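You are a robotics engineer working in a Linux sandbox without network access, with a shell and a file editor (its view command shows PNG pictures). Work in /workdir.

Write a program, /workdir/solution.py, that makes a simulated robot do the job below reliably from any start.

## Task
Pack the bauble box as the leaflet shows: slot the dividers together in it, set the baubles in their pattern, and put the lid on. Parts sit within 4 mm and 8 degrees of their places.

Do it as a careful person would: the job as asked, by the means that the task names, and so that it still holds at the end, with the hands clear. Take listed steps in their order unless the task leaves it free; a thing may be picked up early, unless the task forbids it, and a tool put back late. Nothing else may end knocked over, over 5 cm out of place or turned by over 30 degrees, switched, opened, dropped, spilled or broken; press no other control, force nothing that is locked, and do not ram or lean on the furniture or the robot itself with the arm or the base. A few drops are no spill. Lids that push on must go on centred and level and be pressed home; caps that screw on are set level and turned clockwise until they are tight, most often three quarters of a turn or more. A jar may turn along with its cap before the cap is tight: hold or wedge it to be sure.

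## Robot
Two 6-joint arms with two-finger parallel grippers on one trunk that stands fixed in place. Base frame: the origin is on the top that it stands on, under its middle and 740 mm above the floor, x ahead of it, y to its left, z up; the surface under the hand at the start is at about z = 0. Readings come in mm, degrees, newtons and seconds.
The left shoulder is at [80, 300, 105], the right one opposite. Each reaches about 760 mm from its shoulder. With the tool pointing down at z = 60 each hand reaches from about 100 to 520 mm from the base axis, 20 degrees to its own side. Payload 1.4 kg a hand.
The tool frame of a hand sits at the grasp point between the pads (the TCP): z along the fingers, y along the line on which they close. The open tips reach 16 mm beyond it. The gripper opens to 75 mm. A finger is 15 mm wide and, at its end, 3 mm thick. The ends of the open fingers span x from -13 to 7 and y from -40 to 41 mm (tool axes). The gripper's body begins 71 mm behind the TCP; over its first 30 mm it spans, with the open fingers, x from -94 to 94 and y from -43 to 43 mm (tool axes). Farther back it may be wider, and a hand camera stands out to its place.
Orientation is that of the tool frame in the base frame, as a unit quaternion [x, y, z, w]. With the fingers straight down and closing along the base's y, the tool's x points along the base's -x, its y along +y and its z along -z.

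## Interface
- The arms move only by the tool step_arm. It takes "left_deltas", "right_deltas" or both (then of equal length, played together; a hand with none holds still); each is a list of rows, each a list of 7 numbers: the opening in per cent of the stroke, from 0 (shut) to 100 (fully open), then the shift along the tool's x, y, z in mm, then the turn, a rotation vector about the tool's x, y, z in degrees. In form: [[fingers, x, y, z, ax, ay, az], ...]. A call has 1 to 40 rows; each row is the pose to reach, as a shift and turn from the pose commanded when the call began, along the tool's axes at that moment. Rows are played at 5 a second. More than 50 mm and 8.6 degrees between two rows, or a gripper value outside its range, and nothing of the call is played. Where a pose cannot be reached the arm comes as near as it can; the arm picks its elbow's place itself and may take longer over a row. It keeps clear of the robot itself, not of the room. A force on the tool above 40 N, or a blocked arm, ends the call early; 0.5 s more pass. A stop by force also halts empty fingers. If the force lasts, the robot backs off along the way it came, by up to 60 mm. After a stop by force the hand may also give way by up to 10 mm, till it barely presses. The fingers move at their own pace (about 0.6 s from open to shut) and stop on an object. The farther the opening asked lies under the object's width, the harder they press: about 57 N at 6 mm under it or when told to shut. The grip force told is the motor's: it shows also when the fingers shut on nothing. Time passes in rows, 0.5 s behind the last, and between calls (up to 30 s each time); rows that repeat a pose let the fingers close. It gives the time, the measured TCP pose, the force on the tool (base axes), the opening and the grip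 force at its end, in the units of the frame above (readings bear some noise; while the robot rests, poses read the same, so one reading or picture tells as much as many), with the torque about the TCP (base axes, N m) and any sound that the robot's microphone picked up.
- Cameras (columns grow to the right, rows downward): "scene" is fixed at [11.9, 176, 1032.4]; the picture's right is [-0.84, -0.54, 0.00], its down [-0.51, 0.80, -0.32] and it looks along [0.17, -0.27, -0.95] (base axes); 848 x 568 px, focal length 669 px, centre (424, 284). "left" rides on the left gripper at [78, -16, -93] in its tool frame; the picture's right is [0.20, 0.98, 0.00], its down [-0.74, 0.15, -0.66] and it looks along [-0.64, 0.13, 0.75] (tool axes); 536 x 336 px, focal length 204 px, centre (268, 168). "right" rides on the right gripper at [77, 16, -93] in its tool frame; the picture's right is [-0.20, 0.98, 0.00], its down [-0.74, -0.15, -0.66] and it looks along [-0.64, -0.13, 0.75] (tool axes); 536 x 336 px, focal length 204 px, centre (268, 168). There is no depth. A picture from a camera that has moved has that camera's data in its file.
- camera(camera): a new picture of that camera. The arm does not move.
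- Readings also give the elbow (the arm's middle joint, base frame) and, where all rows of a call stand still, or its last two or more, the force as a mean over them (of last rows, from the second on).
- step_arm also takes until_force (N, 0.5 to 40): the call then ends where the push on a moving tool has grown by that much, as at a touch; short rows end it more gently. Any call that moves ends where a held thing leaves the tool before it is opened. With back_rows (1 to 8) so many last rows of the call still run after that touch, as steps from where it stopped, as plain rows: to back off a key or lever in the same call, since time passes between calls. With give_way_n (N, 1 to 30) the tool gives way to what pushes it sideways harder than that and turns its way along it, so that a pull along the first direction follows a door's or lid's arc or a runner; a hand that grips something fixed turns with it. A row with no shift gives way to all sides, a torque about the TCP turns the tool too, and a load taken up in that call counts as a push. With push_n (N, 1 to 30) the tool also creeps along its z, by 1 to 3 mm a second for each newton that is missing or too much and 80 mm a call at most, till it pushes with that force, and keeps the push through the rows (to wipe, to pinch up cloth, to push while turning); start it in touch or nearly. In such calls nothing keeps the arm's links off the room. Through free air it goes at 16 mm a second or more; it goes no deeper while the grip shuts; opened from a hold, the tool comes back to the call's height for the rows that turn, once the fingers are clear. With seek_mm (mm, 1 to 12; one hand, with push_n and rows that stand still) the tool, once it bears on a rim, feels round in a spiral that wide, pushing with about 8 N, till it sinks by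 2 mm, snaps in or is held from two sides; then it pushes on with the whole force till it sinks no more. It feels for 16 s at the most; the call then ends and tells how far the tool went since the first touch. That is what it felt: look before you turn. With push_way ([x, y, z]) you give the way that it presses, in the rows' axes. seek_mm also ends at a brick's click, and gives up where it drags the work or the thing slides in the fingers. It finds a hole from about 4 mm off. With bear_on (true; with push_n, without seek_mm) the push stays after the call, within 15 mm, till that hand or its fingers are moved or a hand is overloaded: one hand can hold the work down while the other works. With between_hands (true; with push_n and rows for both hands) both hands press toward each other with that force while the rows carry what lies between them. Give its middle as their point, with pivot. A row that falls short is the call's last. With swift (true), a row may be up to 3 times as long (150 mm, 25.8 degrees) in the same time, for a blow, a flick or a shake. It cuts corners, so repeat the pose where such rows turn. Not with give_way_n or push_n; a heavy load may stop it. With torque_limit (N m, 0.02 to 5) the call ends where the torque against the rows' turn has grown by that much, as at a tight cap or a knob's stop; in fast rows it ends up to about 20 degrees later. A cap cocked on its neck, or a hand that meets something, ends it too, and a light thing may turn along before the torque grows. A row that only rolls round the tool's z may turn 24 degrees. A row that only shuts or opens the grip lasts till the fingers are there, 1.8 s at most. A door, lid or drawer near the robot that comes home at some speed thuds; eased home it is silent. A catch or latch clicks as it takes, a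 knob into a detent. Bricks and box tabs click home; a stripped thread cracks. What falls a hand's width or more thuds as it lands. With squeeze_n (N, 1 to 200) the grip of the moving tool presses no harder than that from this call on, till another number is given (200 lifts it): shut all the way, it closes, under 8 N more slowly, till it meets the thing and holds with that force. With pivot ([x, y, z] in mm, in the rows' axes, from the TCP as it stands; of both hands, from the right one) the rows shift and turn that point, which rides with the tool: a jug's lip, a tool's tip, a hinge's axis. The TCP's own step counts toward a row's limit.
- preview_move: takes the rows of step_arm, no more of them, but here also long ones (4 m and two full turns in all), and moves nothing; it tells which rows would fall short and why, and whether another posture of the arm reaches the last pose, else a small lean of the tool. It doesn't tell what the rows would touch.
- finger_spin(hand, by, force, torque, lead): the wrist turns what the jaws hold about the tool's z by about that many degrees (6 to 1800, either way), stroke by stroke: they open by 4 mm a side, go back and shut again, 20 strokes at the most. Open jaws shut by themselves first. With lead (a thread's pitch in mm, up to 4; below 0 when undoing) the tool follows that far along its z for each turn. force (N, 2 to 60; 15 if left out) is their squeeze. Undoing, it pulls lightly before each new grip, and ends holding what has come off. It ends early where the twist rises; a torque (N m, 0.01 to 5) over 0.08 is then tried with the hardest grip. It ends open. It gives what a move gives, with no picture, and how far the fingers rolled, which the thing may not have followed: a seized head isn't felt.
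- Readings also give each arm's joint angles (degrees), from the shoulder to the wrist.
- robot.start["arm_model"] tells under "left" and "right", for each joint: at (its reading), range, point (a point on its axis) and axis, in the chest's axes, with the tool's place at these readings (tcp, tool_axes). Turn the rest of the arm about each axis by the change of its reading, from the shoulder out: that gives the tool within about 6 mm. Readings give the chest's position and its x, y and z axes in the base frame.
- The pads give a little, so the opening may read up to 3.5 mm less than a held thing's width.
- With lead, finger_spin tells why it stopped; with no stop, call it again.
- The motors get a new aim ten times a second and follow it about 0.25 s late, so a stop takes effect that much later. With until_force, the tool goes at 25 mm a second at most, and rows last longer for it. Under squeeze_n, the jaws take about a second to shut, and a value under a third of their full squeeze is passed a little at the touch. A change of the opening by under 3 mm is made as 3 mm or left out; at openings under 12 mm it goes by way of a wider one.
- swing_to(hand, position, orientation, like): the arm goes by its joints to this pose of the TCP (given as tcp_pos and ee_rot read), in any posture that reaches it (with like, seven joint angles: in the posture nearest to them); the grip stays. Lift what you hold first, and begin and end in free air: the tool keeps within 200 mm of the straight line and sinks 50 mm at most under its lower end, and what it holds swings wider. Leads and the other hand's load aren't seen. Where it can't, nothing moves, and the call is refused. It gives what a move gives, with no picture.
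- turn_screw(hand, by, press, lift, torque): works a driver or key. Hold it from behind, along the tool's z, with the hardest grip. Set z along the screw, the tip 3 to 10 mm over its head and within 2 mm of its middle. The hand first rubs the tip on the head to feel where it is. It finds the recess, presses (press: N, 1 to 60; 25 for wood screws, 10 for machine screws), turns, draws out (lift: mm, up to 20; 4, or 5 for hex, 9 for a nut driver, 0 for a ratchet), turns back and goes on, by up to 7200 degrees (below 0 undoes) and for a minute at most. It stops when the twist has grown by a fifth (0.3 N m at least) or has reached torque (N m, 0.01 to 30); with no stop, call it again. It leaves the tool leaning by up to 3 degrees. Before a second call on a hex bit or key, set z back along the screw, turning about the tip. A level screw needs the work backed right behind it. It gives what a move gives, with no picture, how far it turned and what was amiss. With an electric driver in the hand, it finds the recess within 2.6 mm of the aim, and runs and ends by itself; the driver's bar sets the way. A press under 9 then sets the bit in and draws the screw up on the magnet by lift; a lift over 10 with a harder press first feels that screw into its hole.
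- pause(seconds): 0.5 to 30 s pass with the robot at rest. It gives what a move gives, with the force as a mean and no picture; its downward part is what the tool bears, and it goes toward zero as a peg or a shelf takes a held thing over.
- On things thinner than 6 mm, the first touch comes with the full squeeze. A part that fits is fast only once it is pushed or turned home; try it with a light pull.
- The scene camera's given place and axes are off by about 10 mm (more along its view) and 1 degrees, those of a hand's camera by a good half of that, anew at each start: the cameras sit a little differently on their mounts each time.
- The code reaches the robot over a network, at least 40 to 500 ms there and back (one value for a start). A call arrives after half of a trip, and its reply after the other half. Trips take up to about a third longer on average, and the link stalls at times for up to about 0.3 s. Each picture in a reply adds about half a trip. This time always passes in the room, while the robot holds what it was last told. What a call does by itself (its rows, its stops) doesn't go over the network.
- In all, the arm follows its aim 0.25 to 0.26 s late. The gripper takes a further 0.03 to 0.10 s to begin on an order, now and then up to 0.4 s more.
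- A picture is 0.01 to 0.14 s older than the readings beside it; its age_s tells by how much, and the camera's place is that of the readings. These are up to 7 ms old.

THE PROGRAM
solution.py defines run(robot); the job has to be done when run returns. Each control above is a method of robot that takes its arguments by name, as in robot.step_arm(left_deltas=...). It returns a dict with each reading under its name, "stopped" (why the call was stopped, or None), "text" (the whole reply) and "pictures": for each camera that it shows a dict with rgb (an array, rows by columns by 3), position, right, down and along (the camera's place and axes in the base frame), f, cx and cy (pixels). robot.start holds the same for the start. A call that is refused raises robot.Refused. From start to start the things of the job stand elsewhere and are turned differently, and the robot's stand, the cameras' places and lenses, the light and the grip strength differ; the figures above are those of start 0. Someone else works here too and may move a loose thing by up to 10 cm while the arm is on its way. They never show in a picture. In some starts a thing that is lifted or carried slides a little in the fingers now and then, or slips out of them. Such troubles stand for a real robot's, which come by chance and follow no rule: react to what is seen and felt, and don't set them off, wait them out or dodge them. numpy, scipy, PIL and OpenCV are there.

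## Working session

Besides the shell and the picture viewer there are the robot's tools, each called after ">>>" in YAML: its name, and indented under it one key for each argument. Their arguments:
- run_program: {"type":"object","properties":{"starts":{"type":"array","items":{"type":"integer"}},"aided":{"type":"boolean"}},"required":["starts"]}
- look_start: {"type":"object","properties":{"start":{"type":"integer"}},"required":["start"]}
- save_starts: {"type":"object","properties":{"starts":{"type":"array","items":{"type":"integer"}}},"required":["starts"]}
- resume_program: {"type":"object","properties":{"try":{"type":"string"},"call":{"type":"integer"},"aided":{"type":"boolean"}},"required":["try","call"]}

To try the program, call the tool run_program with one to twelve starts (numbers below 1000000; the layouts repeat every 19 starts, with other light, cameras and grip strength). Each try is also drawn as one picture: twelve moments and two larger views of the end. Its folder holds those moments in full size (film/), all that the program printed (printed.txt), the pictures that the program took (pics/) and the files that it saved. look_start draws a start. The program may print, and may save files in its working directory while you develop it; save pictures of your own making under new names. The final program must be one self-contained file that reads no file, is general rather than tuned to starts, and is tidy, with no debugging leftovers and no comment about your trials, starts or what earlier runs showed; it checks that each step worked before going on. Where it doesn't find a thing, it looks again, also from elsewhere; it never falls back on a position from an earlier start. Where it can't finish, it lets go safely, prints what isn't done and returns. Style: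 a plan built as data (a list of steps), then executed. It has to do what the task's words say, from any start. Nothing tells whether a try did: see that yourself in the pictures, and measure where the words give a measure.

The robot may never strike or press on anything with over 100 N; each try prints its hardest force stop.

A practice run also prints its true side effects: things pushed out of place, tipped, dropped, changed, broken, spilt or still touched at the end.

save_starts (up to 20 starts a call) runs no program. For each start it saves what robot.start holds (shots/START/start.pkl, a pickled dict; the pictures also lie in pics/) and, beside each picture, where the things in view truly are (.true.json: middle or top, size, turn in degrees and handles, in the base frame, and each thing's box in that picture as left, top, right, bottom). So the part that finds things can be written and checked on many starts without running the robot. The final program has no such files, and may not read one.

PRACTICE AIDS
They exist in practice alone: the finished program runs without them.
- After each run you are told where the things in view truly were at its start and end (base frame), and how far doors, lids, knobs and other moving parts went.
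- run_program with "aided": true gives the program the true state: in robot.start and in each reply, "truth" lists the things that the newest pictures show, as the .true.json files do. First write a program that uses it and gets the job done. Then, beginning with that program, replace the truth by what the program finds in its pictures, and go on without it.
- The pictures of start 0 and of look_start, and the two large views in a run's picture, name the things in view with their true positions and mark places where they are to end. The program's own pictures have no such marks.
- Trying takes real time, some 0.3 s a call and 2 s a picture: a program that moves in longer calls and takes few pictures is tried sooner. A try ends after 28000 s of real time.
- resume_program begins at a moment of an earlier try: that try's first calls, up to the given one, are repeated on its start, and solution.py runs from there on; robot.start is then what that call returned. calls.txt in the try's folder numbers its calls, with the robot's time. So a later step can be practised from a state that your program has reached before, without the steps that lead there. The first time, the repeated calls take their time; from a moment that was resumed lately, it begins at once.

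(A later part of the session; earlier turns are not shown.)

```bash
cd /workdir && cat src/world.py
```

```text
PARKED = np.array([-40.0, -15.0, 100.0, 70.0, 90.0, 0.0])
ROBOT_FEET = [rod([0, 0, 0], [-20, 0, 700], 45)] + [rod([60, y, 0], [60, y, 110], 48) for y in (-300, 300)]
BOARD_HALF, BOARD_TO_GROOVES = (140.0, 105.0), 96.0
DIMPLES = grid((14, -48, -110), (-64, 0, 64), (IN_DIMPLE,)).T


def bump(place, width):
    """A weight for each cell of the map that falls off around a place."""
    return np.exp(-0.5 * np.sum(((MAP - np.asarray(place)[:2]) / width) ** 2, axis=2))


def levelled(pose, z=0.0):
    return flat_pose(pose[0, 3], pose[1, 3], z, yaw_of(pose))


class World:
    """The arms, and what is known of the things on the table."""

    def __init__(self, robot, parts):
        self.robot, self.calibration, self.parts = robot, Calibration(), parts
        self.arms = {side: Arm(robot, side) for side in ("left", "right")}
        self.box, self.lanes, self.boards, self.leaflet_foot, self.left_edge = None, 0.0, {}, 450.0, 580.0
        self.loose, self.packed, self.dimples = [], {}, []
        self.unseen, self.lookouts = bump((300, 50), (170, 380)), []
        for arm in self.arms.values():
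            arm.fellow = self.arms["left" if arm.side == "right" else "right"]
            self.calibration.enrol(arm)
            self.calibration.see_tips(arm, View(robot.start["pictures"][arm.side]))

    def fixtures(self):
        """The table, the leaflet's slope, the walls behind and beside the table, and the robot's own feet."""
        return [block(frame(None, [300, 0, -100]), (900, 900), 100),
                block(frame(ry(18), [self.leaflet_foot + 10, 100, 0]), (10, 900), 290),
                block(frame(None, [self.leaflet_foot + 290, 0, 0]), (100, 900), 900),
                block(frame(None, [300, self.left_edge + 85, 0]), (900, 100), 900),
                *ROBOT_FEET]

    def overhead(self, arm):
        """What an arm keeps clear of on its way above the table."""
        return Solids(self.fixtures() + [block(frame(), (900, 900), ALL_BELOW)] + arm.fellow.solids())

    def around(self, without=None, extra=()):
        """What a hand keeps clear of down among the things."""
        items = self.fixtures() + [block(board, BOARD_HALF, BOARD_TOP) for board in self.boards.values()] + list(extra)
        items += [(self.box @ frame(None, (low + high) / 2), (high - low) / 2, 0.0) for low, high in np.array(wall_blocks())]
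        items += [solid for thing in self.loose if thing is not without for solid in thing.solids(thing.pose)]
        items += [solid for step, thing in self.packed.items() if thing is not without
                  for solid in thing.solids(self.box @ step.place)]
        return Solids(items)

    def hider(self, view):
        """A test for the points that the box's walls or its dividers hide in a picture."""
        blocks, back = wall_blocks(), inverse(self.box)
        for step in self.packed:
            if step.kind is Divider:
                corners = apply(step.place, Divider.CORNERS)
                blocks.append([corners.min(axis=0), corners.max(axis=0)])
        return lambda points: shadowed(apply(back, points), apply(back, view.pose[:3, 3]), blocks)

    def rest_height(self, place):
        """How high the centre of a bauble lies that rests at a place."""
        if np.abs(apply(inverse(self.box), place)[:2]).max() < BOX_INNER:
            return IN_BOX
        if any(np.linalg.norm(dimple[:2] - place[:2]) < 12 for dimple in self.dimples):
            return IN_DIMPLE
        on_board = any((np.abs(apply(inverse(board), place)[:2]) < BOARD_HALF).all() for board in self.boards.values())
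        return BOARD_TOP + BALL if on_board else ON_TABLE

    def park(self, arm):
        if np.abs(arm.joints - PARKED).max() > 5.0:
            arm.go(PARKED, self.overhead(arm))

    def go(self, arm, goal, **options):
        """Takes an arm through free air, with the other one out of its way."""
        self.park(arm.fellow)
        arm.go(goal, self.overhead(arm), **options)

    def look_at(self, target, distances, sights=(-UP,), earlier=(), rays=(15, 24)):
        """Pictures a target along one of the sights, as nearly as may be, and not along the earlier ones."""
        busy, options = [arm for arm in self.arms.values() if arm.held], []
        for arm in busy or self.arms.values():
            solids = Solids(self.fixtures() + [block(frame(), (900, 900), ALL_BELOW)] + arm.fellow.solids(PARKED))
            q, sight, distance = viewpoints(arm, target, solids, distances, rays)
            cost = 0.5 * angle_between(sight[:, None], np.array(sights)).min(axis=1) + 0.15 * distance
            cost += 3.0 * (travel(arm.joints, q) + travel(arm.fellow.joints, PARKED))
            for old in earlier:
                cost += 1.2 * np.maximum(32.0 - angle_between(sight, old), 0.0)
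            options += [(cost.min(), arm.side, q[np.argmin(cost)])] if len(q) else []
        if not options:
            raise Failure("no camera can get a view of that place")
        _, side, goal = min(options)
        self.go(self.arms[side], goal)
        view = self.arms[side].look()
        view.sight = unit(target - view.pose[:3, 3])
        return view

    def calibrate(self):
        """Learns both arms' errors from views of the box, and gives the views."""
        views = []
        for arm in self.arms.values():
            arm.swing(arm.joints)
        for arm in self.arms.values():
            self.park(arm.fellow)
            done, taken, lost = [], 0, self.box is None
            places = itertools.cycle([(320, 60), (300, 200), (300, -100), (200, 60), (400, 60)])
            for distance in (380, 200, 300, 220, 260, 200, 330, 240, 300, 200, 280, 340):
                target = np.r_[next(places), BOX_HEIGHT] if lost else self.box[:3, 3] + BOX_HEIGHT * UP
                q, sight, _ = viewpoints(arm, target, self.overhead(arm), [380] if lost else [distance, distance + 90], [20])
                if not len(q):
                    continue
                novelty = np.min([np.linalg.norm((q - old) * [1, 1, 1, 0.7, 1, 0.4], axis=1) for old in done]
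                                 + [np.full(len(q), 55.0)], axis=0)
                done.append(q[np.argmax(novelty - 0.6 * angle_between(sight, -UP) - 6.0 * travel(arm.joints, q))])
                self.go(arm, done[-1])
                views.append(arm.look())
                self.calibration.see_tips(arm, views[-1])
                fit = find_box(views[-1], rough=True)
                lost = fit is None and (self.box is None or not lost)
                if fit is not None:
                    taken += self.calibration.see_box(arm, fit)
                    self.box = levelled(arm.pose @ arm.mount @ fit.pose)
                if taken >= (3 if arm.side == "left" else 4):
                    break
            if taken < 2:
                raise Failure(f"the {arm.side} camera didn't find the box")
        for view in views:
            view.tool = view.arm.errors.tool(*view.state)
            view.pose = view.tool @ view.arm.mount
        return views

    def see_box(self, view, anywhere=True):
        """The box as this picture has it, or None; keeps track of its place and of the way that its guides run."""
        fit = fit_box(view, self.box, False, (10, 5, 3, 2)) or (find_box(view) if anywhere else None)
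        if fit is None:
            return None
        place = fit.place @ frame(rz(90.0 * np.round(wrap(yaw_of(self.box) - yaw_of(fit.place)) / 90.0)))
        if not self.packed:
            (red, seen), (other_red, other_seen) = (lane_redness(view, place @ frame(rz(turn))) for turn in (0, 90))
            self.lanes = min(self.lanes, 1.0) + red / (seen + 10.0) - other_red / (other_seen + 10.0)
            if self.lanes < 0.0:
                place, self.lanes = place @ frame(rz(90)), -self.lanes
        self.box = levelled(place)
        return place

    def look_at_box(self, spot=(0.0, 0.0, BOX_HEIGHT), distances=(200, 240, 290), sights=(-UP,), earlier=()):
        """A picture of a spot in the box, and the box as it has it. The sights are given in the box's axes."""
        earlier, wide = list(earlier), False
        for _ in range(6):
            target = apply(self.box, spot)
            view = self.look_at(target, (330, 390) if wide else distances, sights @ self.box[:3, :3].T, earlier)
            place = self.see_box(view)
            if place is not None and not wide and np.linalg.norm(apply(place, spot) - target) < 25.0:
                return view, place
            wide, earlier = place is None, earlier + [view.sight] * (place is None)
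        raise Failure("the box isn't to be seen")

    def wanted(self, kind, colour):
        """How many such parts are still to be packed."""
        return sum(step.kind is kind and step.colour == colour and step not in self.packed for step in self.parts)

    def known(self, kind, colour):
        return [thing for thing in self.loose if isinstance(thing, kind) and thing.colour == colour]

    def open_ground(self, view):
        """The cells of the map on which a loose part may be looked for in this picture."""
        spots = np.dstack([MAP, np.full(MAP.shape[:2], 24.0)])
        taken = ROBOT_FEET + [block(self.box, (BOX_HALF + 8,) * 2, 60)]
        taken += [ball(apply(lid.pose, 10 * UP), 45.0) for lid in self.known(Lid, "pink")]
        if len(self.boards) == 2:
            middle = np.mean([board[1, 3] for board in self.boards.values()])
            taken.append(block(frame(None, [self.leaflet_foot + 200, middle, 0]), (200, 270), 60))
        return (Solids(taken).gaps(spots) > 6.0) & (np.linalg.norm(spots - view.pose[:3, 3], axis=2) < 480)

    def see_table(self, view):
        """Keeps track of how far the table is known to reach, and of where it has been looked over."""
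        table, sight = view.from_above(np.float32(view.table), 0.0)
        rows = np.nonzero((cv2.erode(table, np.ones((3, 3), np.uint8)) > 0.9).sum(axis=0) > 15)[0]
        self.left_edge = max([self.left_edge, *MAP[0, rows, 1]])
        distance = np.linalg.norm(np.dstack([MAP, 0 * table]) - view.pose[:3, 3], axis=2)
        self.unseen *= 1.0 - 0.85 * cv2.erode(sight, np.ones((17, 17), np.uint8)) * ramp(-distance, -520, -380)

    def note(self, view):
        """Brings what is known of the loose parts up to date with a picture."""
        self.see_table(view)
        other = view.arm.fellow.solids(view.other_joints)
        self.loose = [thing for thing in self.loose if not thing.missing(view, self.around(thing, other))]
        for kind, colour in dict.fromkeys((kind, step.colour) for kind in (Lid, Divider, Bauble) for step in self.parts if step.kind is kind):
            for thing in kind.find(view, colour, self.open_ground(view)) if self.wanted(kind, colour) else ():
                if Solids(other).gaps(np.linspace(thing.place, view.pose[:3, 3], 20)).min() < 0:
                    continue
                if kind is Bauble:
                    thing.pose = frame(None, self.rested(thing.sphere).centre)
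                same = [old for old in self.known(kind, colour) if kind is Lid or np.linalg.norm(old.place - thing.place) < 25]
                if same:
                    same[0].merge(thing)
                else:
                    self.loose.append(thing)
            if kind is Divider and not any(step.colour == colour for step in self.packed):
                self.place_board(colour)

    def rested(self, sphere):
        """Sets a sighted bauble down on what lies under it."""
        for _ in range(2):
            height = self.rest_height(sphere.centre)
            known = self.dimples and abs(sphere.free[2] - height) < 3.0 + 2.5 * sphere.doubt
            sphere.centre = sphere.at_height(height) if known else sphere.free
        return sphere

    def place_board(self, colour):
        """Two dividers in their grooves tell where their board and its dimples are; the leaflet stands behind."""
        for first, second in itertools.combinations(self.known(Divider, colour), 2):
            if np.abs(np.abs(apply(inverse(first.pose), second.place)) - [0, 48, 0]).max() < 8:
                yaw = np.mean([wrap(yaw_of(divider.pose) + 90.0, 180.0) for divider in (first, second)])
                middle = flat_pose(*(first.place + second.place)[:2] / 2, 0.0, yaw)
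                self.boards[colour] = middle @ frame(None, [-BOARD_TO_GROOVES, 0, 0])
                self.leaflet_foot = max(apply(board, [158.0, 0, 0])[0] for board in self.boards.values())
                if colour == "green":
                    self.dimples = list(apply(self.boards[colour], DIMPLES))

    def inspect(self, thing):
        """Looks closely at a loose part; one that can't be made out there is forgotten."""
        earlier, seen = [], False
        for _ in range(3):
            view = self.look_at(thing.place, thing.DISTANCES, thing.sights(), earlier)
            earlier.append(view.sight)
            self.note(view)
            if thing not in self.loose:
                return False
            seen = thing.refit(self, view) or seen
            if seen and thing.sure():
                break
        if not seen:
            self.loose.remove(thing)
        return seen

    def search(self, enough, looks=12):
        """Looks over the table, each time where least is known of it, until enough is found."""
        for _ in range(looks):
            if enough():
                break
            ground = (MAP[..., 0] < self.leaflet_foot + 20) & (MAP[..., 1] < self.left_edge + 60)
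            weight = cv2.GaussianBlur(np.float32(self.unseen * ground), (0, 0), 20.0)
            spot = np.r_[MAP[np.unravel_index(np.argmax(weight), weight.shape)], 20.0]
            earlier = [sight for old, sight in self.lookouts if np.linalg.norm(old - spot) < 130]
            self.unseen *= 1.0 - 0.5 * bump(spot, 70.0)
            view = self.look_at(spot, (270, 310, 360), [unit([0.4, 0.0, -1.0])], earlier[-3:], (20, 28))
            self.lookouts.append((spot, view.sight))
            self.see_box(view, anywhere=False)
            self.note(view)
        return enough()

    def all_known(self):
        return all(len(self.known(step.kind, step.colour)) >= self.wanted(step.kind, step.colour) for step in self.parts)

    def survey(self):
        views = self.calibrate()
        for view in views:
            self.see_box(view)
        self.unseen = bump(self.box[:3, 3] - [20, 0, 0], (170, 330))
        for view in views:
            self.note(view)
        self.unseen = np.sqrt(self.unseen * bump(self.box[:3, 3] - [20, 0, 0], (170, 330)))
        self.search(self.all_known)
```

```bash
cd /workdir && cat src/hands.py src/job.py src/dev.py
```

```text
ROUND_THE_BALL = Jaws(50.0, 46.0, 10, 30.0, 40.0)


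class Grasp:
    """An arm's grasp on a part: first as planned, then as held."""

    def __init__(self, arm, thing, pose, jaws, cost):
        self.arm, self.thing, self.jaws, self.cost = arm, thing, jaws, cost
        self.in_hand, self.origin = inverse(pose) @ thing.pose, thing.pose

    def balls(self):
        return np.c_[apply(self.in_hand, self.thing.COVER[:, :3]), self.thing.COVER[:, 3]]

    def holding(self):
        return self.jaws.least < self.arm.opening < self.jaws.most

    def look(self):
        """A picture with the part in the hand, which also tells how it sits there now."""
        view = self.arm.look()
        if not self.holding():
            raise Failure(f"{self.thing.name} has slipped out")
        self.in_hand = self.thing.in_hand(view, self.in_hand)
        view.hide(apply(view.tool @ self.in_hand, self.thing.CORNERS))
        return view


def plan_grasp(world, thing, goal):
    """The best grasp that takes a part from where it is to a goal, or None."""
    (holds, costs), solids, grasps = thing.holds(), world.around(thing), []
    takes, puts = (pose @ thing.SAME[:, None] @ holds for pose in (thing.pose, goal))
    for arm in world.arms.values():
        total = effort(arm, takes, thing.lift(thing.pose), solids, thing.JAWS.open) + costs
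        if np.isfinite(total.min()):
            total += effort(arm, puts, thing.lift(goal), solids, thing.JAWS.release).min(axis=0)
            grasps.append(Grasp(arm, thing, takes[np.unravel_index(np.argmin(total), total.shape)], thing.JAWS, total.min()))
    return min((grasp for grasp in grasps if np.isfinite(grasp.cost)), key=lambda grasp: grasp.cost, default=None)


def round_the_ball(arm, bauble, centre, solids, opening):
    """Tool poses with the fingers on both sides of a ball, and their costs."""
    heading, pitch = grid(range(0, 360, 10), range(-30, 56, 5))
    turn = hand_turn(heading, pitch)
    poses = frame(turn, centre - turn @ [0.0, 0.0, 9.0])
    return poses, effort(arm, poses, bauble.lift(frame(None, centre)), solids, opening) + (pitch / 30) ** 2


def righting(arm, bauble, solids, caps, dimple):
    """For caps given in the tool frame, the best tool pose at a dimple and its cost, with the tilt that is left."""
    poses, costs = round_the_ball(arm, bauble, dimple, solids, ROUND_THE_BALL.release)
    total = costs + 1.5 * np.degrees(np.arccos(np.clip(caps @ poses[:, 2, :3].T, -1, 1)))
    return poses[np.argmin(total, axis=-1)], total.min(axis=-1)


def plan_relay(world, bauble, goal, dimples):
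    """A grasp round a bauble, and the dimple to set it into, more upright and in reach for its way to the goal."""
    solids, start, options = world.around(bauble), bauble.pose, []
    takes = {arm: round_the_ball(arm, bauble, bauble.place, solids, ROUND_THE_BALL.open) for arm in world.arms.values()}
    for dimple in dimples:
        bauble.pose = frame(None, dimple)
        onward = plan_grasp(world, bauble, goal)
        bauble.pose = start
        for arm, (poses, costs) in takes.items():
            caps = bauble.axis @ poses[:, :3, :3]
            total = costs + righting(arm, bauble, solids, caps, dimple)[1] + np.where(np.abs(caps[:, 1]) < 0.6, 0, np.inf)
            total += onward.cost if onward else 100.0
            options.append((Grasp(arm, bauble, poses[np.argmin(total)], ROUND_THE_BALL, total.min()), dimple))
    return sorted((option for option in options if np.isfinite(option[0].cost)), key=lambda option: option[0].cost)


def rise(arm):
    """Lifts a hand straight up until it is above everything, or as far as it can go."""
    balls = arm.balls(arm.opening)
    wanted = ALL_BELOW + 4.0 - (apply(arm.pose, balls[:, :3])[:, 2] - balls[:, 3]).min()
    for height in np.arange(wanted, 2.0, -6.0):
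        if arm.margin(arm.chain.solve(moved(arm.pose, height * UP))) > 0.0:
            if not arm.line(moved(arm.pose, height * UP), pace=10, free=False):
                raise Failure(f"the {arm.side} arm stopped: {arm.stopped}")
            return


def come_down(arm, pose, *stations):
    """Lowers the tool onto a pose, lining it up at these heights above it."""
    for height in stations:
        arm.line(moved(pose, height * UP), pace=9)
        arm.settle(moved(pose, height * UP), 0.8, 2.5)
    arm.line(pose, pace=5, free=False)
    arm.settle(pose, 0.9, 1.0, 2)


def pick(world, grasp):
    """Takes a part up, after a last look at it from just above."""
    arm, thing = grasp.arm, grasp.thing
    arm.grip = grasp.jaws.open
    world.go(arm, moved(thing.pose @ inverse(grasp.in_hand), thing.lift(thing.pose) * UP))
    view = arm.look()
    if not thing.refit(world, view) and thing.missing(view, world.around(thing)):
        world.loose.remove(thing)
        raise Failure(f"{thing.name} is gone")
    if np.linalg.norm(thing.place - grasp.origin[:3, 3]) > 8.0 or angle_between(grasp.origin[:3, 2], thing.pose[:3, 2]) > 12.0:
        raise Failure(f"{thing.name} doesn't lie as it did")
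    pose = moved(grasp.origin @ inverse(grasp.in_hand), thing.place - grasp.origin[:3, 3])
    come_down(arm, pose, 14.0)
    if np.linalg.norm(arm.pose[:3, 3] - pose[:3, 3]) > 5.0:
        raise Failure(f"the fingers don't get down to {thing.name}")
    arm.set_grip(0.0, squeeze_n=grasp.jaws.squeeze)
    if not grasp.holding():
        raise Failure(f"the fingers missed {thing.name}")
    grasp.origin, grasp.in_hand = thing.pose, thing.clamped(inverse(arm.pose) @ thing.pose)
    arm.held = grasp
    world.loose.remove(thing)
    grasp.look()
    arm.line(moved(arm.pose, thing.lift(thing.pose) * UP), pace=10, free=False)
    if not grasp.holding():
        raise Failure(f"{thing.name} has slipped out")


def bring_over(world, grasp, place):
    """Brings a held part above its place in the box, and gives the tool pose that sets it there."""
    arm, thing = grasp.arm, grasp.thing
    for _ in range(5):
        goal = world.box @ place
        puts = goal @ thing.SAME @ inverse(grasp.in_hand)
        costs = effort(arm, puts, thing.lift(goal), world.around(), grasp.jaws.release)
        if not np.isfinite(costs.min()):
            return None
        way = np.argmin(costs + 0.5 * travel(arm.joints, arm.chain.solve(puts)))
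        world.go(arm, moved(puts[way], thing.lift(goal) * UP))
        box = world.see_box(grasp.look())
        if box is None:
            world.look_at_box()
            continue
        put = moved(world.box @ place @ thing.SAME[way], box[:3] @ place[:, 3] - (world.box @ place)[:3, 3]) @ inverse(grasp.in_hand)
        if (np.linalg.norm(offset_from(puts[way], put).reshape(2, 3), axis=1) < [4.0, 8.0]).all():
            return put
    raise Failure("the box doesn't keep still under the hand")


def wiggle(arm, pose, radius):
    """Feels round a pose in a small circle."""
    arm.line(*[moved(pose, radius * rz(angle)[:, 0]) for angle in range(0, 361, 60)], pose, pace=4, free=False)


def slide_home(arm, put, free_height, stages, force):
    """Lowers a part that has to find its way in; false if it stays caught above its place."""
    arm.line(moved(put, free_height * UP))
    arm.settle(moved(put, free_height * UP), 0.6, 2.5, 4)
    for height in stages:
        stage = moved(put, height * UP)
        arm.line(stage, pace=4, free=False)
        for radius in (2.0, 3.5, None):
            if arm.pose[2, 3] < stage[2, 3] + 4.0:
                break
            if radius is None:
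                return False
            wiggle(arm, stage, radius)
    return arm.press(force)[2, 3] < put[2, 3] + 2.5


def let_go(grasp):
    grasp.arm.set_grip(grasp.jaws.release)
    grasp.arm.held = None
    rise(grasp.arm)


def put_down(world, grasp, pose):
    """Sets a held part down outside the box, with the tool at a pose."""
    arm, thing = grasp.arm, grasp.thing
    world.go(arm, moved(pose, thing.lift(pose @ grasp.in_hand) * UP))
    centre = apply(pose, grasp.in_hand[:3, 3])
    grasp.look()
    pose = moved(pose, centre - apply(pose, grasp.in_hand[:3, 3]))
    come_down(arm, pose, 14.0)
    thing.lay(arm.pose @ grasp.in_hand)
    world.loose.append(thing)
    let_go(grasp)


class Step:
    """One step of the leaflet: a part, and its place in the box's frame."""

    def __init__(self, kind, colour, where, x, y, z, yaw=0.0):
        self.kind, self.colour, self.place = kind, colour, flat_pose(x, y, z, yaw)
        self.name = f"{colour} {kind.NAME} {where}"


CELLS = 2 * LANE
PLAN = [
    Step(Divider, "red", "in the first guides", 0, -LANE, BOX_FLOOR),
    Step(Divider, "red", "in the second guides", 0, LANE, BOX_FLOOR),
    Step(Divider, "green", "in the first notches", -LANE, 0, BOX_FLOOR, 90),
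    Step(Divider, "green", "in the second notches", LANE, 0, BOX_FLOOR, 90),
    Step(Bauble, "silver", "in the middle", 0, 0, IN_BOX),
    Step(Bauble, "gold", "at the first side", CELLS, 0, IN_BOX),
    Step(Bauble, "gold", "at the second side", 0, CELLS, IN_BOX),
    Step(Bauble, "gold", "at the third side", -CELLS, 0, IN_BOX),
    Step(Bauble, "gold", "at the fourth side", 0, -CELLS, IN_BOX),
    Step(Bauble, "red", "in the first corner", CELLS, CELLS, IN_BOX),
    Step(Bauble, "red", "in the second corner", -CELLS, CELLS, IN_BOX),
    Step(Bauble, "red", "in the third corner", -CELLS, -CELLS, IN_BOX),
    Step(Bauble, "red", "in the fourth corner", CELLS, -CELLS, IN_BOX),
    Step(Lid, "pink", "on the box", 0, 0, LID_SEAT),
]
TRIES = 8


def choose(world, step):
    """A loose part for a step, freshly looked at."""
    for _ in range(6):
        if not world.search(lambda: world.known(step.kind, step.colour)):
            break
        thing = min(world.known(step.kind, step.colour), key=lambda thing: 1000 * thing.failures + np.linalg.norm(thing.place - world.box[:3] @ step.place[:, 3]))
        if world.inspect(thing):
            return thing
    raise Failure(f"no {step.colour} {step.kind.NAME} is to be found")


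def relay(world, bauble, goal):
    """Moves a bauble into an empty dimple, turning its cap up on the way; false if there is no such move."""
    others = [thing.place for thing in world.loose if thing is not bauble]
    dimples = [dimple for dimple in world.dimples if all(np.linalg.norm(dimple - place) > 30 for place in others)]
    for grasp, dimple in plan_relay(world, bauble, goal, dimples)[:4]:
        if np.linalg.norm(dimple - bauble.place) > 10.0:
            dimple = empty_dimple(world.look_at(dimple, (170, 200, 240)), dimple)
        if dimple is not None:
            pick(world, grasp)
            pose, _ = righting(grasp.arm, bauble, world.around(), grasp.in_hand[:3, 2], dimple + 0.5 * UP)
            put_down(world, grasp, moved(pose, dimple + 0.5 * UP - apply(pose, grasp.in_hand[:3, 3])))
            return True
    return False


def fetch(world, step):
    """Gets a step's part into a hand that can also set it in its place."""
    thing = choose(world, step)
    for _ in range(4):
        goal = world.box @ step.place
        grasp = plan_grasp(world, thing, goal)
        if step.kind is Bauble and (grasp is None or thing.axis[2] < 0.99) and relay(world, thing, goal):
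            if not world.inspect(thing):
                break
        elif grasp is not None:
            pick(world, grasp)
            return grasp
        else:
            break
    thing.failures += 1
    raise Failure(f"no hand can take the {step.colour} {step.kind.NAME} to its place")


def deliver(world, step, grasp):
    """Sets a held part in its place, or back where it came from if that can't be done."""
    arm = grasp.arm
    for _ in range(4):
        put = bring_over(world, grasp, step.place)
        if put is None:
            break
        if step.kind.set_in(arm, put):
            let_go(grasp)
            world.packed[step] = grasp.thing
            return
        rise(arm)
    put_down(world, grasp, grasp.origin @ inverse(grasp.in_hand))
    raise Failure(f"the {step.name} doesn't go in")


def check(world, step):
    """Looks whether a part sits in its place; if it doesn't, it counts as loose again."""
    thing = world.packed[step]
    if not thing.sits(world, step.place):
        world.loose.append(world.packed.pop(step))
        raise Failure(f"the {step.name} doesn't sit right")


def recover(world):
    """Gets both hands up into free air, holding only what they still have."""
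    for arm in world.arms.values():
        if arm.held and not arm.held.holding():
            arm.held = None
        if not arm.held and arm.opening < 16.0:
            arm.set_grip(18.0)
        rise(arm)


def do(world, step):
    for _ in range(TRIES):
        try:
            recover(world)
            if step not in world.packed:
                held = [arm.held for arm in world.arms.values() if arm.held]
                deliver(world, step, held[0] if held else fetch(world, step))
            check(world, step)
            return True
        except (Failure, world.robot.Refused) as trouble:
            print(f"{step.name}: {trouble}")
    return False


def run(robot):
    world = World(robot, PLAN)
    world.survey()
    for step in PLAN:
        if not do(world, step):
            break
    for arm in world.arms.values():
        world.park(arm)
    print("not done:", [step.name for step in PLAN if step not in world.packed])


import pickle, time, builtins, traceback
np.set_printoptions(precision=1, suppress=True, linewidth=200)
_log = None
def log(*a):
    builtins.print(f'{SPY.t:6.1f} #{SPY.n} p{SPY.pics}', *a, file=_log); _log.flush()
def print(*a):
    builtins.print(*a); log('PRINT', *a)
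class Spy:
    """development only: logs every call"""
    def __init__(s, robot):
        s._r, s.start, s.Refused = robot, robot.start, robot.Refused
        s.truth, s.t, s.last = robot.start.get('truth'), robot.start['t'], robot.start
        s.f = open('log.pkl', 'wb'); s.calls = open('moves.pkl', 'wb'); s.n = 0; s.tags = []; s.W = None; s.pics = 0
    def __getattr__(s, name):
        def call(**kw):
            r = getattr(s._r, name)(**kw); s.n += 1; tag = '/'.join(s.tags[-2:])
            s.t = r.get('t', s.t)
            if name == 'camera':
                s.truth = r.get('truth'); c = kw['camera']; a = s.W.arms.get(c)
                pickle.dump(dict(tag=tag, cam=c, call=s.n, pic=r['pictures'][c], truth=s.truth, read=a and a.read, slack=a and a.slack, tool=a and a.pose,
                    camera=a and a.pose @ a.mount, given=a and a.given_mount, opening=a and a.opening, box=s.W.box,
                    held=a and a.held and (a.held.thing.name, a.held.in_hand)), s.f); s.f.flush(); s.pics += 1
            elif name != 'preview_move':
                s.last = r
                pickle.dump((s.n, name, tag, kw, {k: v for k, v in r.items() if k not in ('pictures', 'truth')}), s.calls); s.calls.flush()
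                extra = [l for l in r['text'].split('\n') if l and not l.startswith(('left_', 'right_', 'chest', 't:', 'stops so far')) and 'joints allow' not in l]
                if extra or r.get('stopped'): log('   !', r.get('stopped'), *extra)
            return r
        return call
def true_of(thing, pose):
    T = [t for t in SPY.truth or [] if thing.NAME in t['name'] and 'box' not in t['name'] and (thing.NAME == 'lid' or thing.colour in t['name'])]
    if not T: return ''
    c = apply(pose, [0, 0, {'divider': 20, 'bauble': 3, 'lid': 21}[thing.NAME]])
    t = min(T, key=lambda t: np.linalg.norm(t['centre'] - c))
    yaw = '' if thing.NAME == 'bauble' else f" dyaw {wrap(yaw_of(pose) - t['yaw'], 90):.1f}"
    return f"| est-true {c - t['centre']} tilt {angle_between(pose[:3, 2], UP):.0f}/{t['tilt']}{yaw}"
def in_box(thing, place):
    B = [t for t in SPY.truth or [] if t['name'] == 'bauble box']
    if not B: return ''
    yaw = yaw_of(SPY.W.box); box = flat_pose(*B[0]['centre'][:2], 0, yaw + wrap(B[0]['yaw'] - yaw, 90))
    return 'SLOT' + true_of(thing, box @ place)
def spy_on(owner, name, after=None, tag=True):
    f = owner[name] if isinstance(owner, dict) else getattr(owner, name)
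    def g(*a, **k):
        if tag: SPY.tags.append(name)
        r = 'EXC'
        try:
            r = f(*a, **k); return r
        finally:
            if tag: SPY.tags.pop()
            if after:
                try: after(r, *a, **k)
                except Exception as e: log('devlog', name, repr(e))
    if isinstance(owner, dict): owner[name] = g
    else: setattr(owner, name, g)
def _box(r, W, view, **k):
    B = [t for t in SPY.truth or [] if t['name'] == 'bauble box']
    if r is None: log('    box not seen')
    else: log('    box', r[:3, 3], f'yaw {yaw_of(r):.1f} tilt {angle_between(r[:3, 2], UP):.1f} lanes {W.lanes:.1f}', *[(t['centre'], t['yaw']) for t in B])
def _held(r, g):
    p = g.arm.pose @ g.in_hand; t = g.thing; x = ''
    if t.NAME == 'divider': x = f"fit {None if t.seen is None else offset_from(g.in_hand, t.seen)} sup {t.fit.support:.2f} {t.fit.hits}"
    log('    held', f'open {g.arm.opening}', g.in_hand[:3, 3], true_of(t, p), x)
def _line(r, arm, *poses, **k):
    if SPY.tags[-1:] and SPY.tags[-1] in ('slide_home', 'wiggle', 'come_down'): log('      line', SPY.tags[-1], f'z {poses[-1][2, 3]:.0f} miss', arm.pose[:3, 3] - poses[-1][:3, 3], offset_from(poses[-1], arm.pose)[:3], 'F', arm.force)
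_run = run
def run(robot):
    global SPY, _log
    _log = open('dev.txt', 'w'); SPY = Spy(robot); G = globals()
    init = World.__init__
    def init2(W, *a): SPY.W = W; init(W, *a)
    World.__init__ = init2
    spy_on(World, 'calibrate'); spy_on(World, 'search')
    spy_on(World, 'survey', lambda r, W: [log('known', t.name, t.place, true_of(t, t.pose)) for t in W.loose] + [log('leaflet', W.leaflet_foot, 'left edge', W.left_edge)])
    spy_on(World, 'see_box', _box, False)
    spy_on(World, 'inspect', lambda r, W, t: log('  inspect', t.name, r, t.place, true_of(t, t.pose)))
    spy_on(G, 'pick', lambda r, W, g: log('  pick', r, g.arm.side, g.thing.name, f'cost {g.cost:.0f} rel {angle_between(g.in_hand[:3, 2], -UP):.0f} open {g.arm.opening}', g.arm.joints))
    spy_on(Grasp, 'look', _held, False)
    spy_on(G, 'bring_over', lambda r, W, g, p: log('  over', r is not None, g.arm.joints)); spy_on(G, 'put_down', lambda r, *a: log('  put_down', r))
    spy_on(G, 'relay', lambda r, *a: log('  relay', r)); spy_on(G, 'come_down', lambda r, arm, pose, *a: log('     down', arm.pose[:3, 3] - pose[:3, 3]))
    spy_on(G, 'empty_dimple', lambda r, v, d: log('    dimple', d, r))
    spy_on(G, 'slide_home', lambda r, *a: log('  slide_home', r)); spy_on(G, 'wiggle'); spy_on(Arm, 'line', _line, False)
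    spy_on(Arm, 'press', lambda r, arm, *a: log('      press', r[:3, 3], 'after', arm.pose[:3, 3]))
    for K in (Divider, Bauble, Lid):
        spy_on(K, 'refit', lambda r, t, W, v: log('    refit', r, t.place, true_of(t, t.pose), f'raw {angle_between(best_axis(t.evidence), UP):.0f} ev {t.evidence.max():.2f} {t.sound}' if t.NAME == 'bauble' else ''), False)
        spy_on(K, 'sits', lambda r, t, W, p: log('  sits', r, getattr(t, 'report', ''), in_box(t, p)))
    def stop(r, W, s):
        if SPY.pics > 170: raise SystemError('too long')
    _note = World.note
    def note(W, v): stop(0, 0, 0); _note(W, v)
    World.note = note
    spy_on(G, 'do', lambda r, W, s: log('STEP', s.name, r))
    try: _run(SPY)
    except Exception: print(traceback.format_exc())
    builtins.print('end t', SPY.t, 'pics', SPY.pics)
```

```bash
cd /workdir && cat src/arm.py src/plan.py src/solids.py src/divider.py src/lid.py
```

```text
class Failure(Exception):
    """A step didn't work out; it may be tried again."""


class Arm:
    """One arm, moved in true joint angles: the calibration and the joints' friction are allowed for."""

    JOINT_PACE = np.array([7.0, 7.0, 8.0, 8.0, 8.0, 8.0])
    STIFFNESS = np.array([80.0, 80.0, 80.0, 40.0, 20.0, 20.0])

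    def __init__(self, robot, side):
        self.robot, self.side, self.motors = robot, side, Chain(side)
        self.friction, self.sag = np.array([0.25, 0.65, 0.6, 0.3, 0.4, 0.3]), np.zeros(6)
        self.slack, self.read, self.held, self.fellow = 0.0, None, None, None
        self.take(robot.start)
        self.aim, self.grip = self.motors.tool(self.read), self.opening
        self.given_mount = inverse(self.aim) @ picture_pose(robot.start["pictures"][side])
        self.correct(np.zeros(len(Errors.SPREAD)))

    def errors_for(self, values):
        return Errors(values, self.motors, self.given_mount)

    def correct(self, values):
        self.errors = self.errors_for(values)
        self.chain, self.mount = Chain(self.side, self.errors.stand), self.errors.mount

    def take(self, reply):
        """Keeps the readings of a reply."""
        read = np.delete(reply[f"{self.side}_joint angles"], 2).astype(float)
        finer = self.motors.solve(frame(self.motors.tool(read)[:3, :3], reply[f"{self.side}_tcp_pos"]))
        read = finer if np.abs(finer - read).max() < 0.3 else read
        if self.read is not None:
            self.slack = self.slack_after(self.slack, read[0] - self.read[0])
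        self.read, self.opening = read, float(reply[f"{self.side}_opening"])
        self.force, self.stopped = np.array(reply[f"{self.side}_force"], float), reply.get("stopped")

    @staticmethod
    def slack_after(slack, turn):
        return float(np.clip(slack - turn / Errors.PLAY, -1.0, 1.0))

    def read_for(self, q, slack=0.0):
        """The readings at true joint angles."""
        return q - self.errors.offsets(q - self.errors.offsets(q), slack)

    @property
    def joints(self):
        return self.read + self.errors.offsets(self.read, self.slack)

    @property
    def pose(self):
        return self.chain.tool(self.joints)

    def margin(self, q):
        """How far true joint angles keep from the ends of their ranges."""
        read = self.read_for(q)
        return np.minimum(read - Chain.LOW, Chain.HIGH - read).min(axis=-1)

    def balls(self, opening, loaded=True):
        return np.vstack([*hand_balls(opening)] + ([self.held.balls()] if self.held and loaded else []))

    def clearance(self, q, solids, opening=None, loaded=True):
        """Least gap of hand, load and forearm to the solids and to the arm's own upper part."""
        shoulder, elbow, hinge, tool = self.chain.links(q)
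        balls = self.balls(self.opening if opening is None else opening, loaded)
        points = apply(tool, balls[:, :3])
        way = (elbow - shoulder)[..., None, :] / Chain.UPPER
        along = np.clip(np.sum((points - shoulder[..., None, :]) * way, axis=-1, keepdims=True), 0, Chain.UPPER)
        own = np.linalg.norm(points - shoulder[..., None, :] - along * way, axis=-1) - 42.0
        forearm = solids.gaps(np.stack([hinge, (hinge + elbow) / 2, elbow], axis=-2)) - [70.0, 45.0, 45.0]
        return np.minimum((np.minimum(solids.gaps(points), own) - balls[:, 3]).min(axis=-1), forearm.min(axis=-1))

    def solids(self, q=None):
        shoulder, elbow, hinge, tool = self.chain.links(self.joints if q is None else q)
        return [rod(shoulder, elbow, 45), rod(elbow, hinge, 50), rod(hinge, apply(tool, [-44, 0, -110]), 50),
                (tool @ frame(None, [3, 0, -60]), (90, 60, 65), 10.0)]

    def swing(self, q):
        """Goes to joint angles by the robot's own means, which also fixes the commanded pose."""
        read = self.read_for(q)
        self.aim = self.motors.tool(read)
        self.take(self.robot.swing_to(
            hand=self.side, position=self.aim[:3, 3].tolist(), like=np.insert(read, 2, 0.0).tolist(),
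            orientation=Rotation.from_matrix(self.aim[:3, :3]).as_quat().tolist()))

    def send(self, aims, **options):
        """Plays motor angles, a row each; false if the robot stopped."""
        poses, last = [], self.motors.solve(self.aim)
        for aim in aims:
            for count in itertools.count(1):
                part = self.motors.tool(np.linspace(last, aim, count + 1))
                steps = np.abs([np.linalg.norm(offset_from(a, b).reshape(2, 3), axis=1) for a, b in zip(part, part[1:])])
                if (steps < [8.5, 49.0]).all():
                    break
            poses, last = poses + list(part[1:]), aim
        while poses:
            steps = np.array([offset_from(self.aim, pose) for pose in poses[:40]])
            count = int(np.argmax(np.r_[np.linalg.norm(steps[:, :3], axis=1) > 165.0, True]))
            rows = np.c_[np.full(count, self.grip / 0.75), steps[:count, 3:], steps[:count, :3]]
            self.take(self.robot.step_arm(**{f"{self.side}_deltas": rows.tolist()}, **options))
            if self.stopped:
                self.aim = self.motors.tool(self.read)
                return False
            self.aim, poses = poses[count - 1], poses[count:]
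        return True

    def follow(self, path, free=True, **options):
        """Follows true joint angles, a row each. In free air it learns how far the joints trail."""
        aims, last, slack, way = [], self.joints, self.slack, np.zeros(6)
        start = last
        for q in path:
            way, slack = np.clip(way + (q - last) / 0.12, -1, 1), self.slack_after(slack, q[0] - last[0])
            aims.append(self.read_for(q, slack) + self.sag + self.friction * way)
            last = q
        done = self.send(aims, **options)
        if done and free:
            short = np.clip(last - self.joints, -0.5, 0.5) * (np.abs(last - start) > 1.0) * (np.abs(way) == 1.0)
            self.friction = np.clip(self.friction + 0.12 * short * way, 0.1, 1.6)
            self.sag = np.clip(self.sag + 0.12 * short, -1.0, 1.0)
        return done

    def line(self, *poses, pace=12.0, free=True, **options):
        """Moves the tool in straight lines through the poses, at about so many mm a row."""
        path, last = [], self.pose
        for number, pose in enumerate(poses, 1):
            turn, shift = rotvec(last[:3, :3].T @ pose[:3, :3]), pose[:3, 3] - last[:3, 3]
            count = int(np.ceil(max(np.linalg.norm(shift), 2.5 * np.linalg.norm(turn), 0.1) / pace))
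            for share in shares(count, number == len(poses)):
                path.append(self.chain.solve(frame(last[:3, :3] @ rot(turn * share), last[:3, 3] + shift * share)))
            last = pose
        if self.margin(np.array(path)).min() < -1.0:
            raise Failure("a straight move is out of reach")
        return self.follow(path, free, **options)

    def settle(self, pose, across=0.9, height=1.3, tries=3):
        """Corrects the tool's place until it is near enough to the pose."""
        for _ in range(tries):
            miss = pose[:3, 3] - self.pose[:3, 3]
            if np.hypot(miss[0], miss[1]) < across and abs(miss[2]) < height:
                return True
            self.follow([self.chain.solve(pose)], False)
        return False

    def route(self, goal, solids, room=18.0):
        """A way through the joints to the goal, bowed up or back as far as the solids ask for."""
        start = self.joints
        share = np.linspace(0, 1, 25)[:, None]
        near = np.minimum(self.clearance(np.array([start, goal]), solids), room)
        wanted = np.minimum(np.minimum(near[0] + 150 * share, near[1] + 150 * (1 - share)), room)[:, 0] - 2.0
        bow = np.sin(np.pi / 2 * np.clip(np.minimum(share, 1 - share) / 0.3, 0, 1))
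        best = None
        for lift, back in ((0, 0), (5, 0), (10, 4), (16, 6), (12, 14), (24, 10), (30, 26), (42, 24)):
            path = start + (goal - start) * (share ** 2 * (3 - 2 * share) if lift else share)
            path = path + bow * [0, -lift, back, 0, 0, 0]
            path[1:-1] += np.clip(self.read_for(path[1:-1]), Chain.LOW + 1, Chain.HIGH - 1) - self.read_for(path[1:-1])
            spare = (self.clearance(path, solids) - wanted).min()
            if best is None or spare > best[0]:
                best = spare, path
            if spare >= 0:
                break
        if best[0] < -12.0:
            raise Failure("no clear way for the arm")
        return best[1]

    def go(self, goal, solids, **options):
        """Moves through free air to a tool pose or to joint angles."""
        path = self.route(self.chain.solve(goal) if goal.ndim == 2 else goal, solids)
        tools = self.chain.tool(path)
        steps = np.array([np.linalg.norm(offset_from(a, b).reshape(2, 3), axis=1) for a, b in zip(tools, tools[1:])])
        cost = np.maximum((steps / [7.8, 42.0]).max(axis=1), (np.abs(np.diff(path, axis=0)) / self.JOINT_PACE).max(axis=1))
        run = np.r_[0.0, np.cumsum(cost + 1e-6)]
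        stops = run[-1] * shares(int(np.ceil(run[-1])), True)
        if not self.follow(np.column_stack([np.interp(stops, run, joint) for joint in path.T]), **options):
            raise Failure(f"the {self.side} arm stopped: {self.stopped}")
        if np.abs(path[-1] - self.joints).max() > 2.0:
            self.swing(path[-1])

    def set_grip(self, opening, rows=1, **options):
        """Opens or shuts the fingers while the arm keeps its place."""
        self.grip = opening
        return self.send([self.read + self.sag] * rows, **options)

    def yielding(self, force):
        """How far the motors' aims must lie beyond the joints for the tool to push with a force."""
        places = self.chain.tool(self.joints + np.vstack([np.zeros(6), 0.01 * np.eye(6)]))[:, :3, 3]
        return np.degrees(np.degrees((places[1:] - places[0]) / 10.0) @ force / self.STIFFNESS)

    def press(self, force, rows=2):
        """Pushes down with about so many newtons, and eases off again."""
        here, beyond = self.read + self.sag, self.yielding(-force * UP)
        done = self.send([here + share * beyond for share in [0.25, 0.5, 0.75] + [1.0] * rows])
        lowest = self.pose
        self.send([self.read + self.sag + share * beyond for share in (0.5 * done, 0.0)])
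        return lowest

    def look(self):
        view = View(self.robot.camera(camera=self.side)["pictures"][self.side])
        view.pose, view.tool, view.arm, view.state = self.pose @ self.mount, self.pose, self, (self.read, self.slack)
        view.other_joints = self.fellow.joints
        return view


def shares(count, ease):
    """Parts of a way for so many rows; eased, one more row slows down at the end."""
    if not ease:
        return np.arange(1, count + 1) / count
    return np.r_[np.arange(1, count) / count, 1.0 - 0.25 / count, 1.0]


ALL_BELOW = 64.0


def viewpoints(arm, target, solids, distances, rays, leans=(-20, 0, 20)):
    """Joint angles from which the camera has the target in view, with the way and the distance that it looks."""
    bearing = bearing_of(target - arm.chain.base)
    turn, pitch, lean, distance, ray = grid(range(-120, 121, 20), range(-20, 41, 10), leans, distances, rays)
    axes = hand_turn(bearing + turn, pitch, lean)
    sight = np.c_[-np.sin(np.radians(ray)), 0 * ray, np.cos(np.radians(ray))]
    reach = arm.mount[:3, 3] + distance[:, None] * sight
    q = arm.chain.solve(frame(axes, target - (axes @ reach[..., None])[..., 0]))
    sight = (axes @ sight[..., None])[..., 0]
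    keep = (arm.margin(q) > 3.0) & (angle_between(sight, -UP) < 62.0)
    if keep.any():
        keep[keep] = arm.clearance(q[keep], solids) > 8.0
    return q[keep], sight[keep], distance[keep]


def travel(start, q):
    """About how many seconds the way between joint angles takes."""
    turns = np.abs(q - start)
    return np.maximum((turns / Arm.JOINT_PACE).max(axis=-1), (turns[..., 0] + turns[..., 5]) / 10) / 5


def effort(arm, poses, lifts, solids, opening):
    """The cost of working at each tool pose, coming down on it from so far above; infinite where that can't be done."""
    flat, lifts = poses.reshape(-1, 4, 4), np.broadcast_to(lifts, poses.shape[:-2]).reshape(-1, 1)
    q = np.array([arm.chain.solve(moved(flat, share * lifts * UP)) for share in (0.0, 0.25, 1.0)])
    margin, cost = arm.margin(q).min(axis=0), np.full(len(flat), np.inf)
    keep = (margin > 1.5) & (flat[:, 2, 2] < -0.5) & (np.abs(flat[:, 2, 1]) < 0.5)
    if keep.any():
        gap = arm.clearance(q[:, keep], solids, opening, loaded=False).min(axis=0)
        strain = np.abs(q[0, keep, 4] - 90) / 15 + np.abs(q[0, keep, 5]) / 60 + 8 * ramp(-q[0, keep, 2], -70, -28) ** 2
        cost[keep] = np.where(gap > 0.0, 8 * ramp(-margin[keep], -10, 0) ** 2 + 20 * ramp(-gap, -7, 0) ** 2 + strain
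                              + 12 * np.abs(flat[keep, 2, 1]), np.inf)
    return cost.reshape(poses.shape[:-2])


class Solids:
    """Blocks with rounded edges, each a pose, half sizes and a radius, to keep clear of."""

    def __init__(self, items):
        poses, halves, radii = zip(*items)
        self.back, self.halves, self.radii = inverse(np.array(poses)), np.array(halves, float), np.array(radii, float)

    def gaps(self, points):
        """Distance from each point to the nearest solid."""
        flat = np.reshape(points, (-1, 3)).astype(np.float32)
        least = np.full(len(flat), np.inf, np.float32)
        low, high = flat.min(axis=0), flat.max(axis=0)
        for back, half, radius in zip(self.back, self.halves, self.radii):
            middle = np.maximum(np.abs(apply(back, (low + high) / 2)) - half, 0.0)
            if np.linalg.norm(middle) - radius > np.linalg.norm(high - low) / 2 + 110.0:
                continue
            x, y, z = np.abs(np.float32(back[:3, :3]) @ flat.T + np.float32(back[:3, 3:])) - np.float32(half)[:, None]
            outside = np.sqrt(np.maximum(x, 0) ** 2 + np.maximum(y, 0) ** 2 + np.maximum(z, 0) ** 2)
            least = np.minimum(least, outside + np.minimum(np.maximum(np.maximum(x, y), z), 0) - np.float32(radius))
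        return least.reshape(np.shape(points)[:-1])


def ball(centre, radius):
    return frame(None, centre), (0, 0, 0), radius


def rod(a, b, radius):
    a, b = np.asarray(a, float), np.asarray(b, float)
    return frame(turn_onto(b - a), (a + b) / 2), (0, 0, np.linalg.norm(b - a) / 2), radius


def block(pose, half, height):
    """A block that stands on the origin of its pose."""
    return pose @ frame(None, [0, 0, height / 2]), (half[0], half[1], height / 2), 0.0


def hand_balls(opening):
    """Balls (x, y, z, radius) in the tool frame that cover the hand: its body, then its fingers."""
    body = [[x, y, -80, 16] for x in (-80, -42, -5) for y in (-50, -17, 17, 50)]
    body += [[-44, 0, -118, 36], [-44, 0, -166, 44], [85, -12, -117, 24], [85, 12, -117, 24], [42, 0, -125, 16]]
    plate = [[4, 14, 2], [-2.5, 14, 2], [5, 7, 2], [-7.5, 7, 2], [5, -1, 2.5], [-13, -1, 2.5],
             [4, -10, 4], [-19, -10, 4], [4, -20, 5], [-27, -19, 5], [0, -32, 8], [-37, -28, 8],
             [-2, -52, 12], [-35, -50, 12], [-66, -50, 12]]
    fingers = [[x, side * (opening / 2 + radius - 0.5), z, radius] for x, z, radius in plate for side in (-1, 1)]
    return np.array(body, float), np.array(fingers, float)


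DIVIDER_HALF, DIVIDER_HEIGHT, DIVIDER_THICK = 68.5, 40.0, 1.5
BOARD_TOP, GROOVE_FLOOR = 16.0, 6.0


def divider_edges(colour, low):
    """The outline of the face toward the camera, down to the given height, as a function of the pose."""
    def edges(pose):
        eye = inverse(pose)[:3, 3]
        y, found = DIVIDER_THICK * np.sign(eye[1]), []
        whole = [(-DIVIDER_HALF + 3, DIVIDER_HALF - 3)]
        parts = [(-DIVIDER_HALF + 3, -LANE - 5), (-LANE + 5, LANE - 5), (LANE + 5, DIVIDER_HALF - 3)]
        for side in (-1, 1):
            ends = [[side * DIVIDER_HALF, y, z] for z in (low + 3.5, DIVIDER_HEIGHT - 2)]
            found.append(Edge(*ends, [side, 0, 0], colour, -1, spacing=1.5))
        for z, out, spans in ((DIVIDER_HEIGHT, 1, parts if colour == "red" else whole),
                              (low, -1, whole if colour == "red" else parts)):
            found += [Edge([a, y, z], [b, y, z], [0, 0, out], colour, -1) for a, b in spans]
        return found

    return edges


def fit_standing_divider(view, guess, colour, reaches=(8, 4, 2), spread=12.0):
    """A divider that stands in its groove near the guess, or None."""
    fit = Fit(view, inverse(view.pose) @ guess, divider_edges(colour, BOARD_TOP - GROOVE_FLOOR),
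              [1.0, 0.4, spread / 2, spread, spread, 1.0], reaches, view.covered())
    upright = angle_between(fit.place[:3, 2], UP) < 6 and abs(fit.place[2, 3] - GROOVE_FLOOR) < 4
    return fit if upright and fit.support > 0.5 and fit.hits.sum() > 25 and fit.hits[:2].max() >= 2 else None


def find_dividers(view, colour, allowed):
    """All standing dividers of a colour whose face is in sight."""
    low, high = (cv2.dilate(view.from_above(view.shade(colour), z)[0], np.ones((2, 2), np.uint8)) for z in (21.0, 41.0))
    ridge = low * high * allowed
    if (ridge > 0.3).sum() < 20:
        return []
    window = tuple(slice(max(cells.min() - 3, 0), cells.max() + 4) for cells in np.nonzero(ridge > 0.3))
    spots = CELL * np.stack(np.meshgrid(*[np.arange(-28, 29)] * 2, indexing="ij"), axis=2)
    yaws, scores, places = np.arange(0.0, 180.0, 3.0), [], MAP[window]
    for yaw in yaws:
        along, across = np.moveaxis(np.abs(spots @ rz(yaw)[:2, :2]), 2, 0)
        line = np.maximum(1 - across / CELL, 0.0) * np.where(along < DIVIDER_HALF, 1.0, -1.0 * (along < DIVIDER_HALF + 15))
        scores.append(cv2.filter2D(np.float32(ridge[window]), -1, np.float32(line / line[line > 0].sum()),
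                                   borderType=cv2.BORDER_CONSTANT))
    best, turns, found = np.max(scores, axis=0), np.argmax(scores, axis=0), []
    for _ in range(5):
        cell = np.unravel_index(np.argmax(best), best.shape)
        if best[cell] < 0.45:
            break
        guess = flat_pose(*places[cell], GROOVE_FLOOR, yaws[turns[cell]])
        best[(np.abs((places - places[cell]) @ guess[:2, :2]) < [90, 20]).all(axis=2)] = 0.0
        fit = fit_standing_divider(view, guess, colour)
        if fit is not None and fit.support > 0.65 and fit.hits[:2].min() >= 2:
            found.append(fit)
    return found


def fit_held_divider(view, in_hand, colour, spread, reaches=(6, 3, 2)):
    """The held divider in the tool frame, starting from where it was, or None if it isn't seen there."""
    to_camera = inverse(view.pose) @ view.tool
    fit = Fit(view, to_camera @ in_hand, divider_edges(colour, 0.0), spread, reaches, view.covered())
    return (inverse(to_camera) @ fit.pose, fit) if fit.support > 0.45 and fit.hits[:2].max() >= 2 else (None, fit)


LID_HALF, LID_WINDOW, LID_TOP, RIBBON = 75.5, 61.5, 19.0, 5.0
KNOB, KNOB_HEIGHT, LID_SEAT = 12.0, 30.0, 37.0


def lid_edges(pose):
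    """The lid's outline, its window and its ribbon, as the camera has them."""
    edges = []
    for turn in map(rz, (0, 90, 180, 270)):
        eye = inverse(pose)[:3, 3] @ turn
        low = 0.0 if eye[0] > LID_HALF else LID_TOP
        deep = LID_TOP if eye[0] > LID_WINDOW else LID_TOP - 2.0
        for side in (-1, 1):
            for x, z, end, out in ((LID_HALF, low, 71, 1), (LID_WINDOW, deep, 55, -1)):
                a, b, way = np.array([[x, side * 10, z], [x, side * end, z], [out, 0, 0]]) @ turn.T
                edges.append(Edge(a, b, way, "pink", 1))
            a, b, way = np.array([[28, side * RIBBON, LID_TOP], [72, side * RIBBON, LID_TOP], [0, side, 0]]) @ turn.T
            edges.append(Edge(a, b, way, "red", -1, 0.5))
    return edges


def fit_lid(view, guess, spread=(6, 6, 10, 20, 20, 10), reaches=(12, 6, 3, 2)):
    """The lid near a guess, or None."""
    fit = Fit(view, inverse(view.pose) @ guess, lid_edges, spread, reaches, view.covered())
    sides = fit.hits.reshape(4, 2, 3)[:, :, :2].sum(axis=(1, 2)) >= 10
    return fit if fit.support > 0.55 and fit.hits.sum() > 90 and sides.sum() >= 3 else None


def find_lid(view):
    """Searches the whole picture for the lid."""
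    fits = [fit_lid(view, moved(square, -LID_TOP * UP))
            for z in (BOARD_TOP + LID_TOP, 60.0) for square in find_squares(view, view.shade("pink"), z, LID_HALF, 14.0, 2)]
    fits = [fit for fit in fits if fit is not None and -8 < fit.place[2, 3] < 70 and fit.place[2, 2] > 0.85]
    return max(fits, key=lambda fit: fit.hits.sum(), default=None)
```

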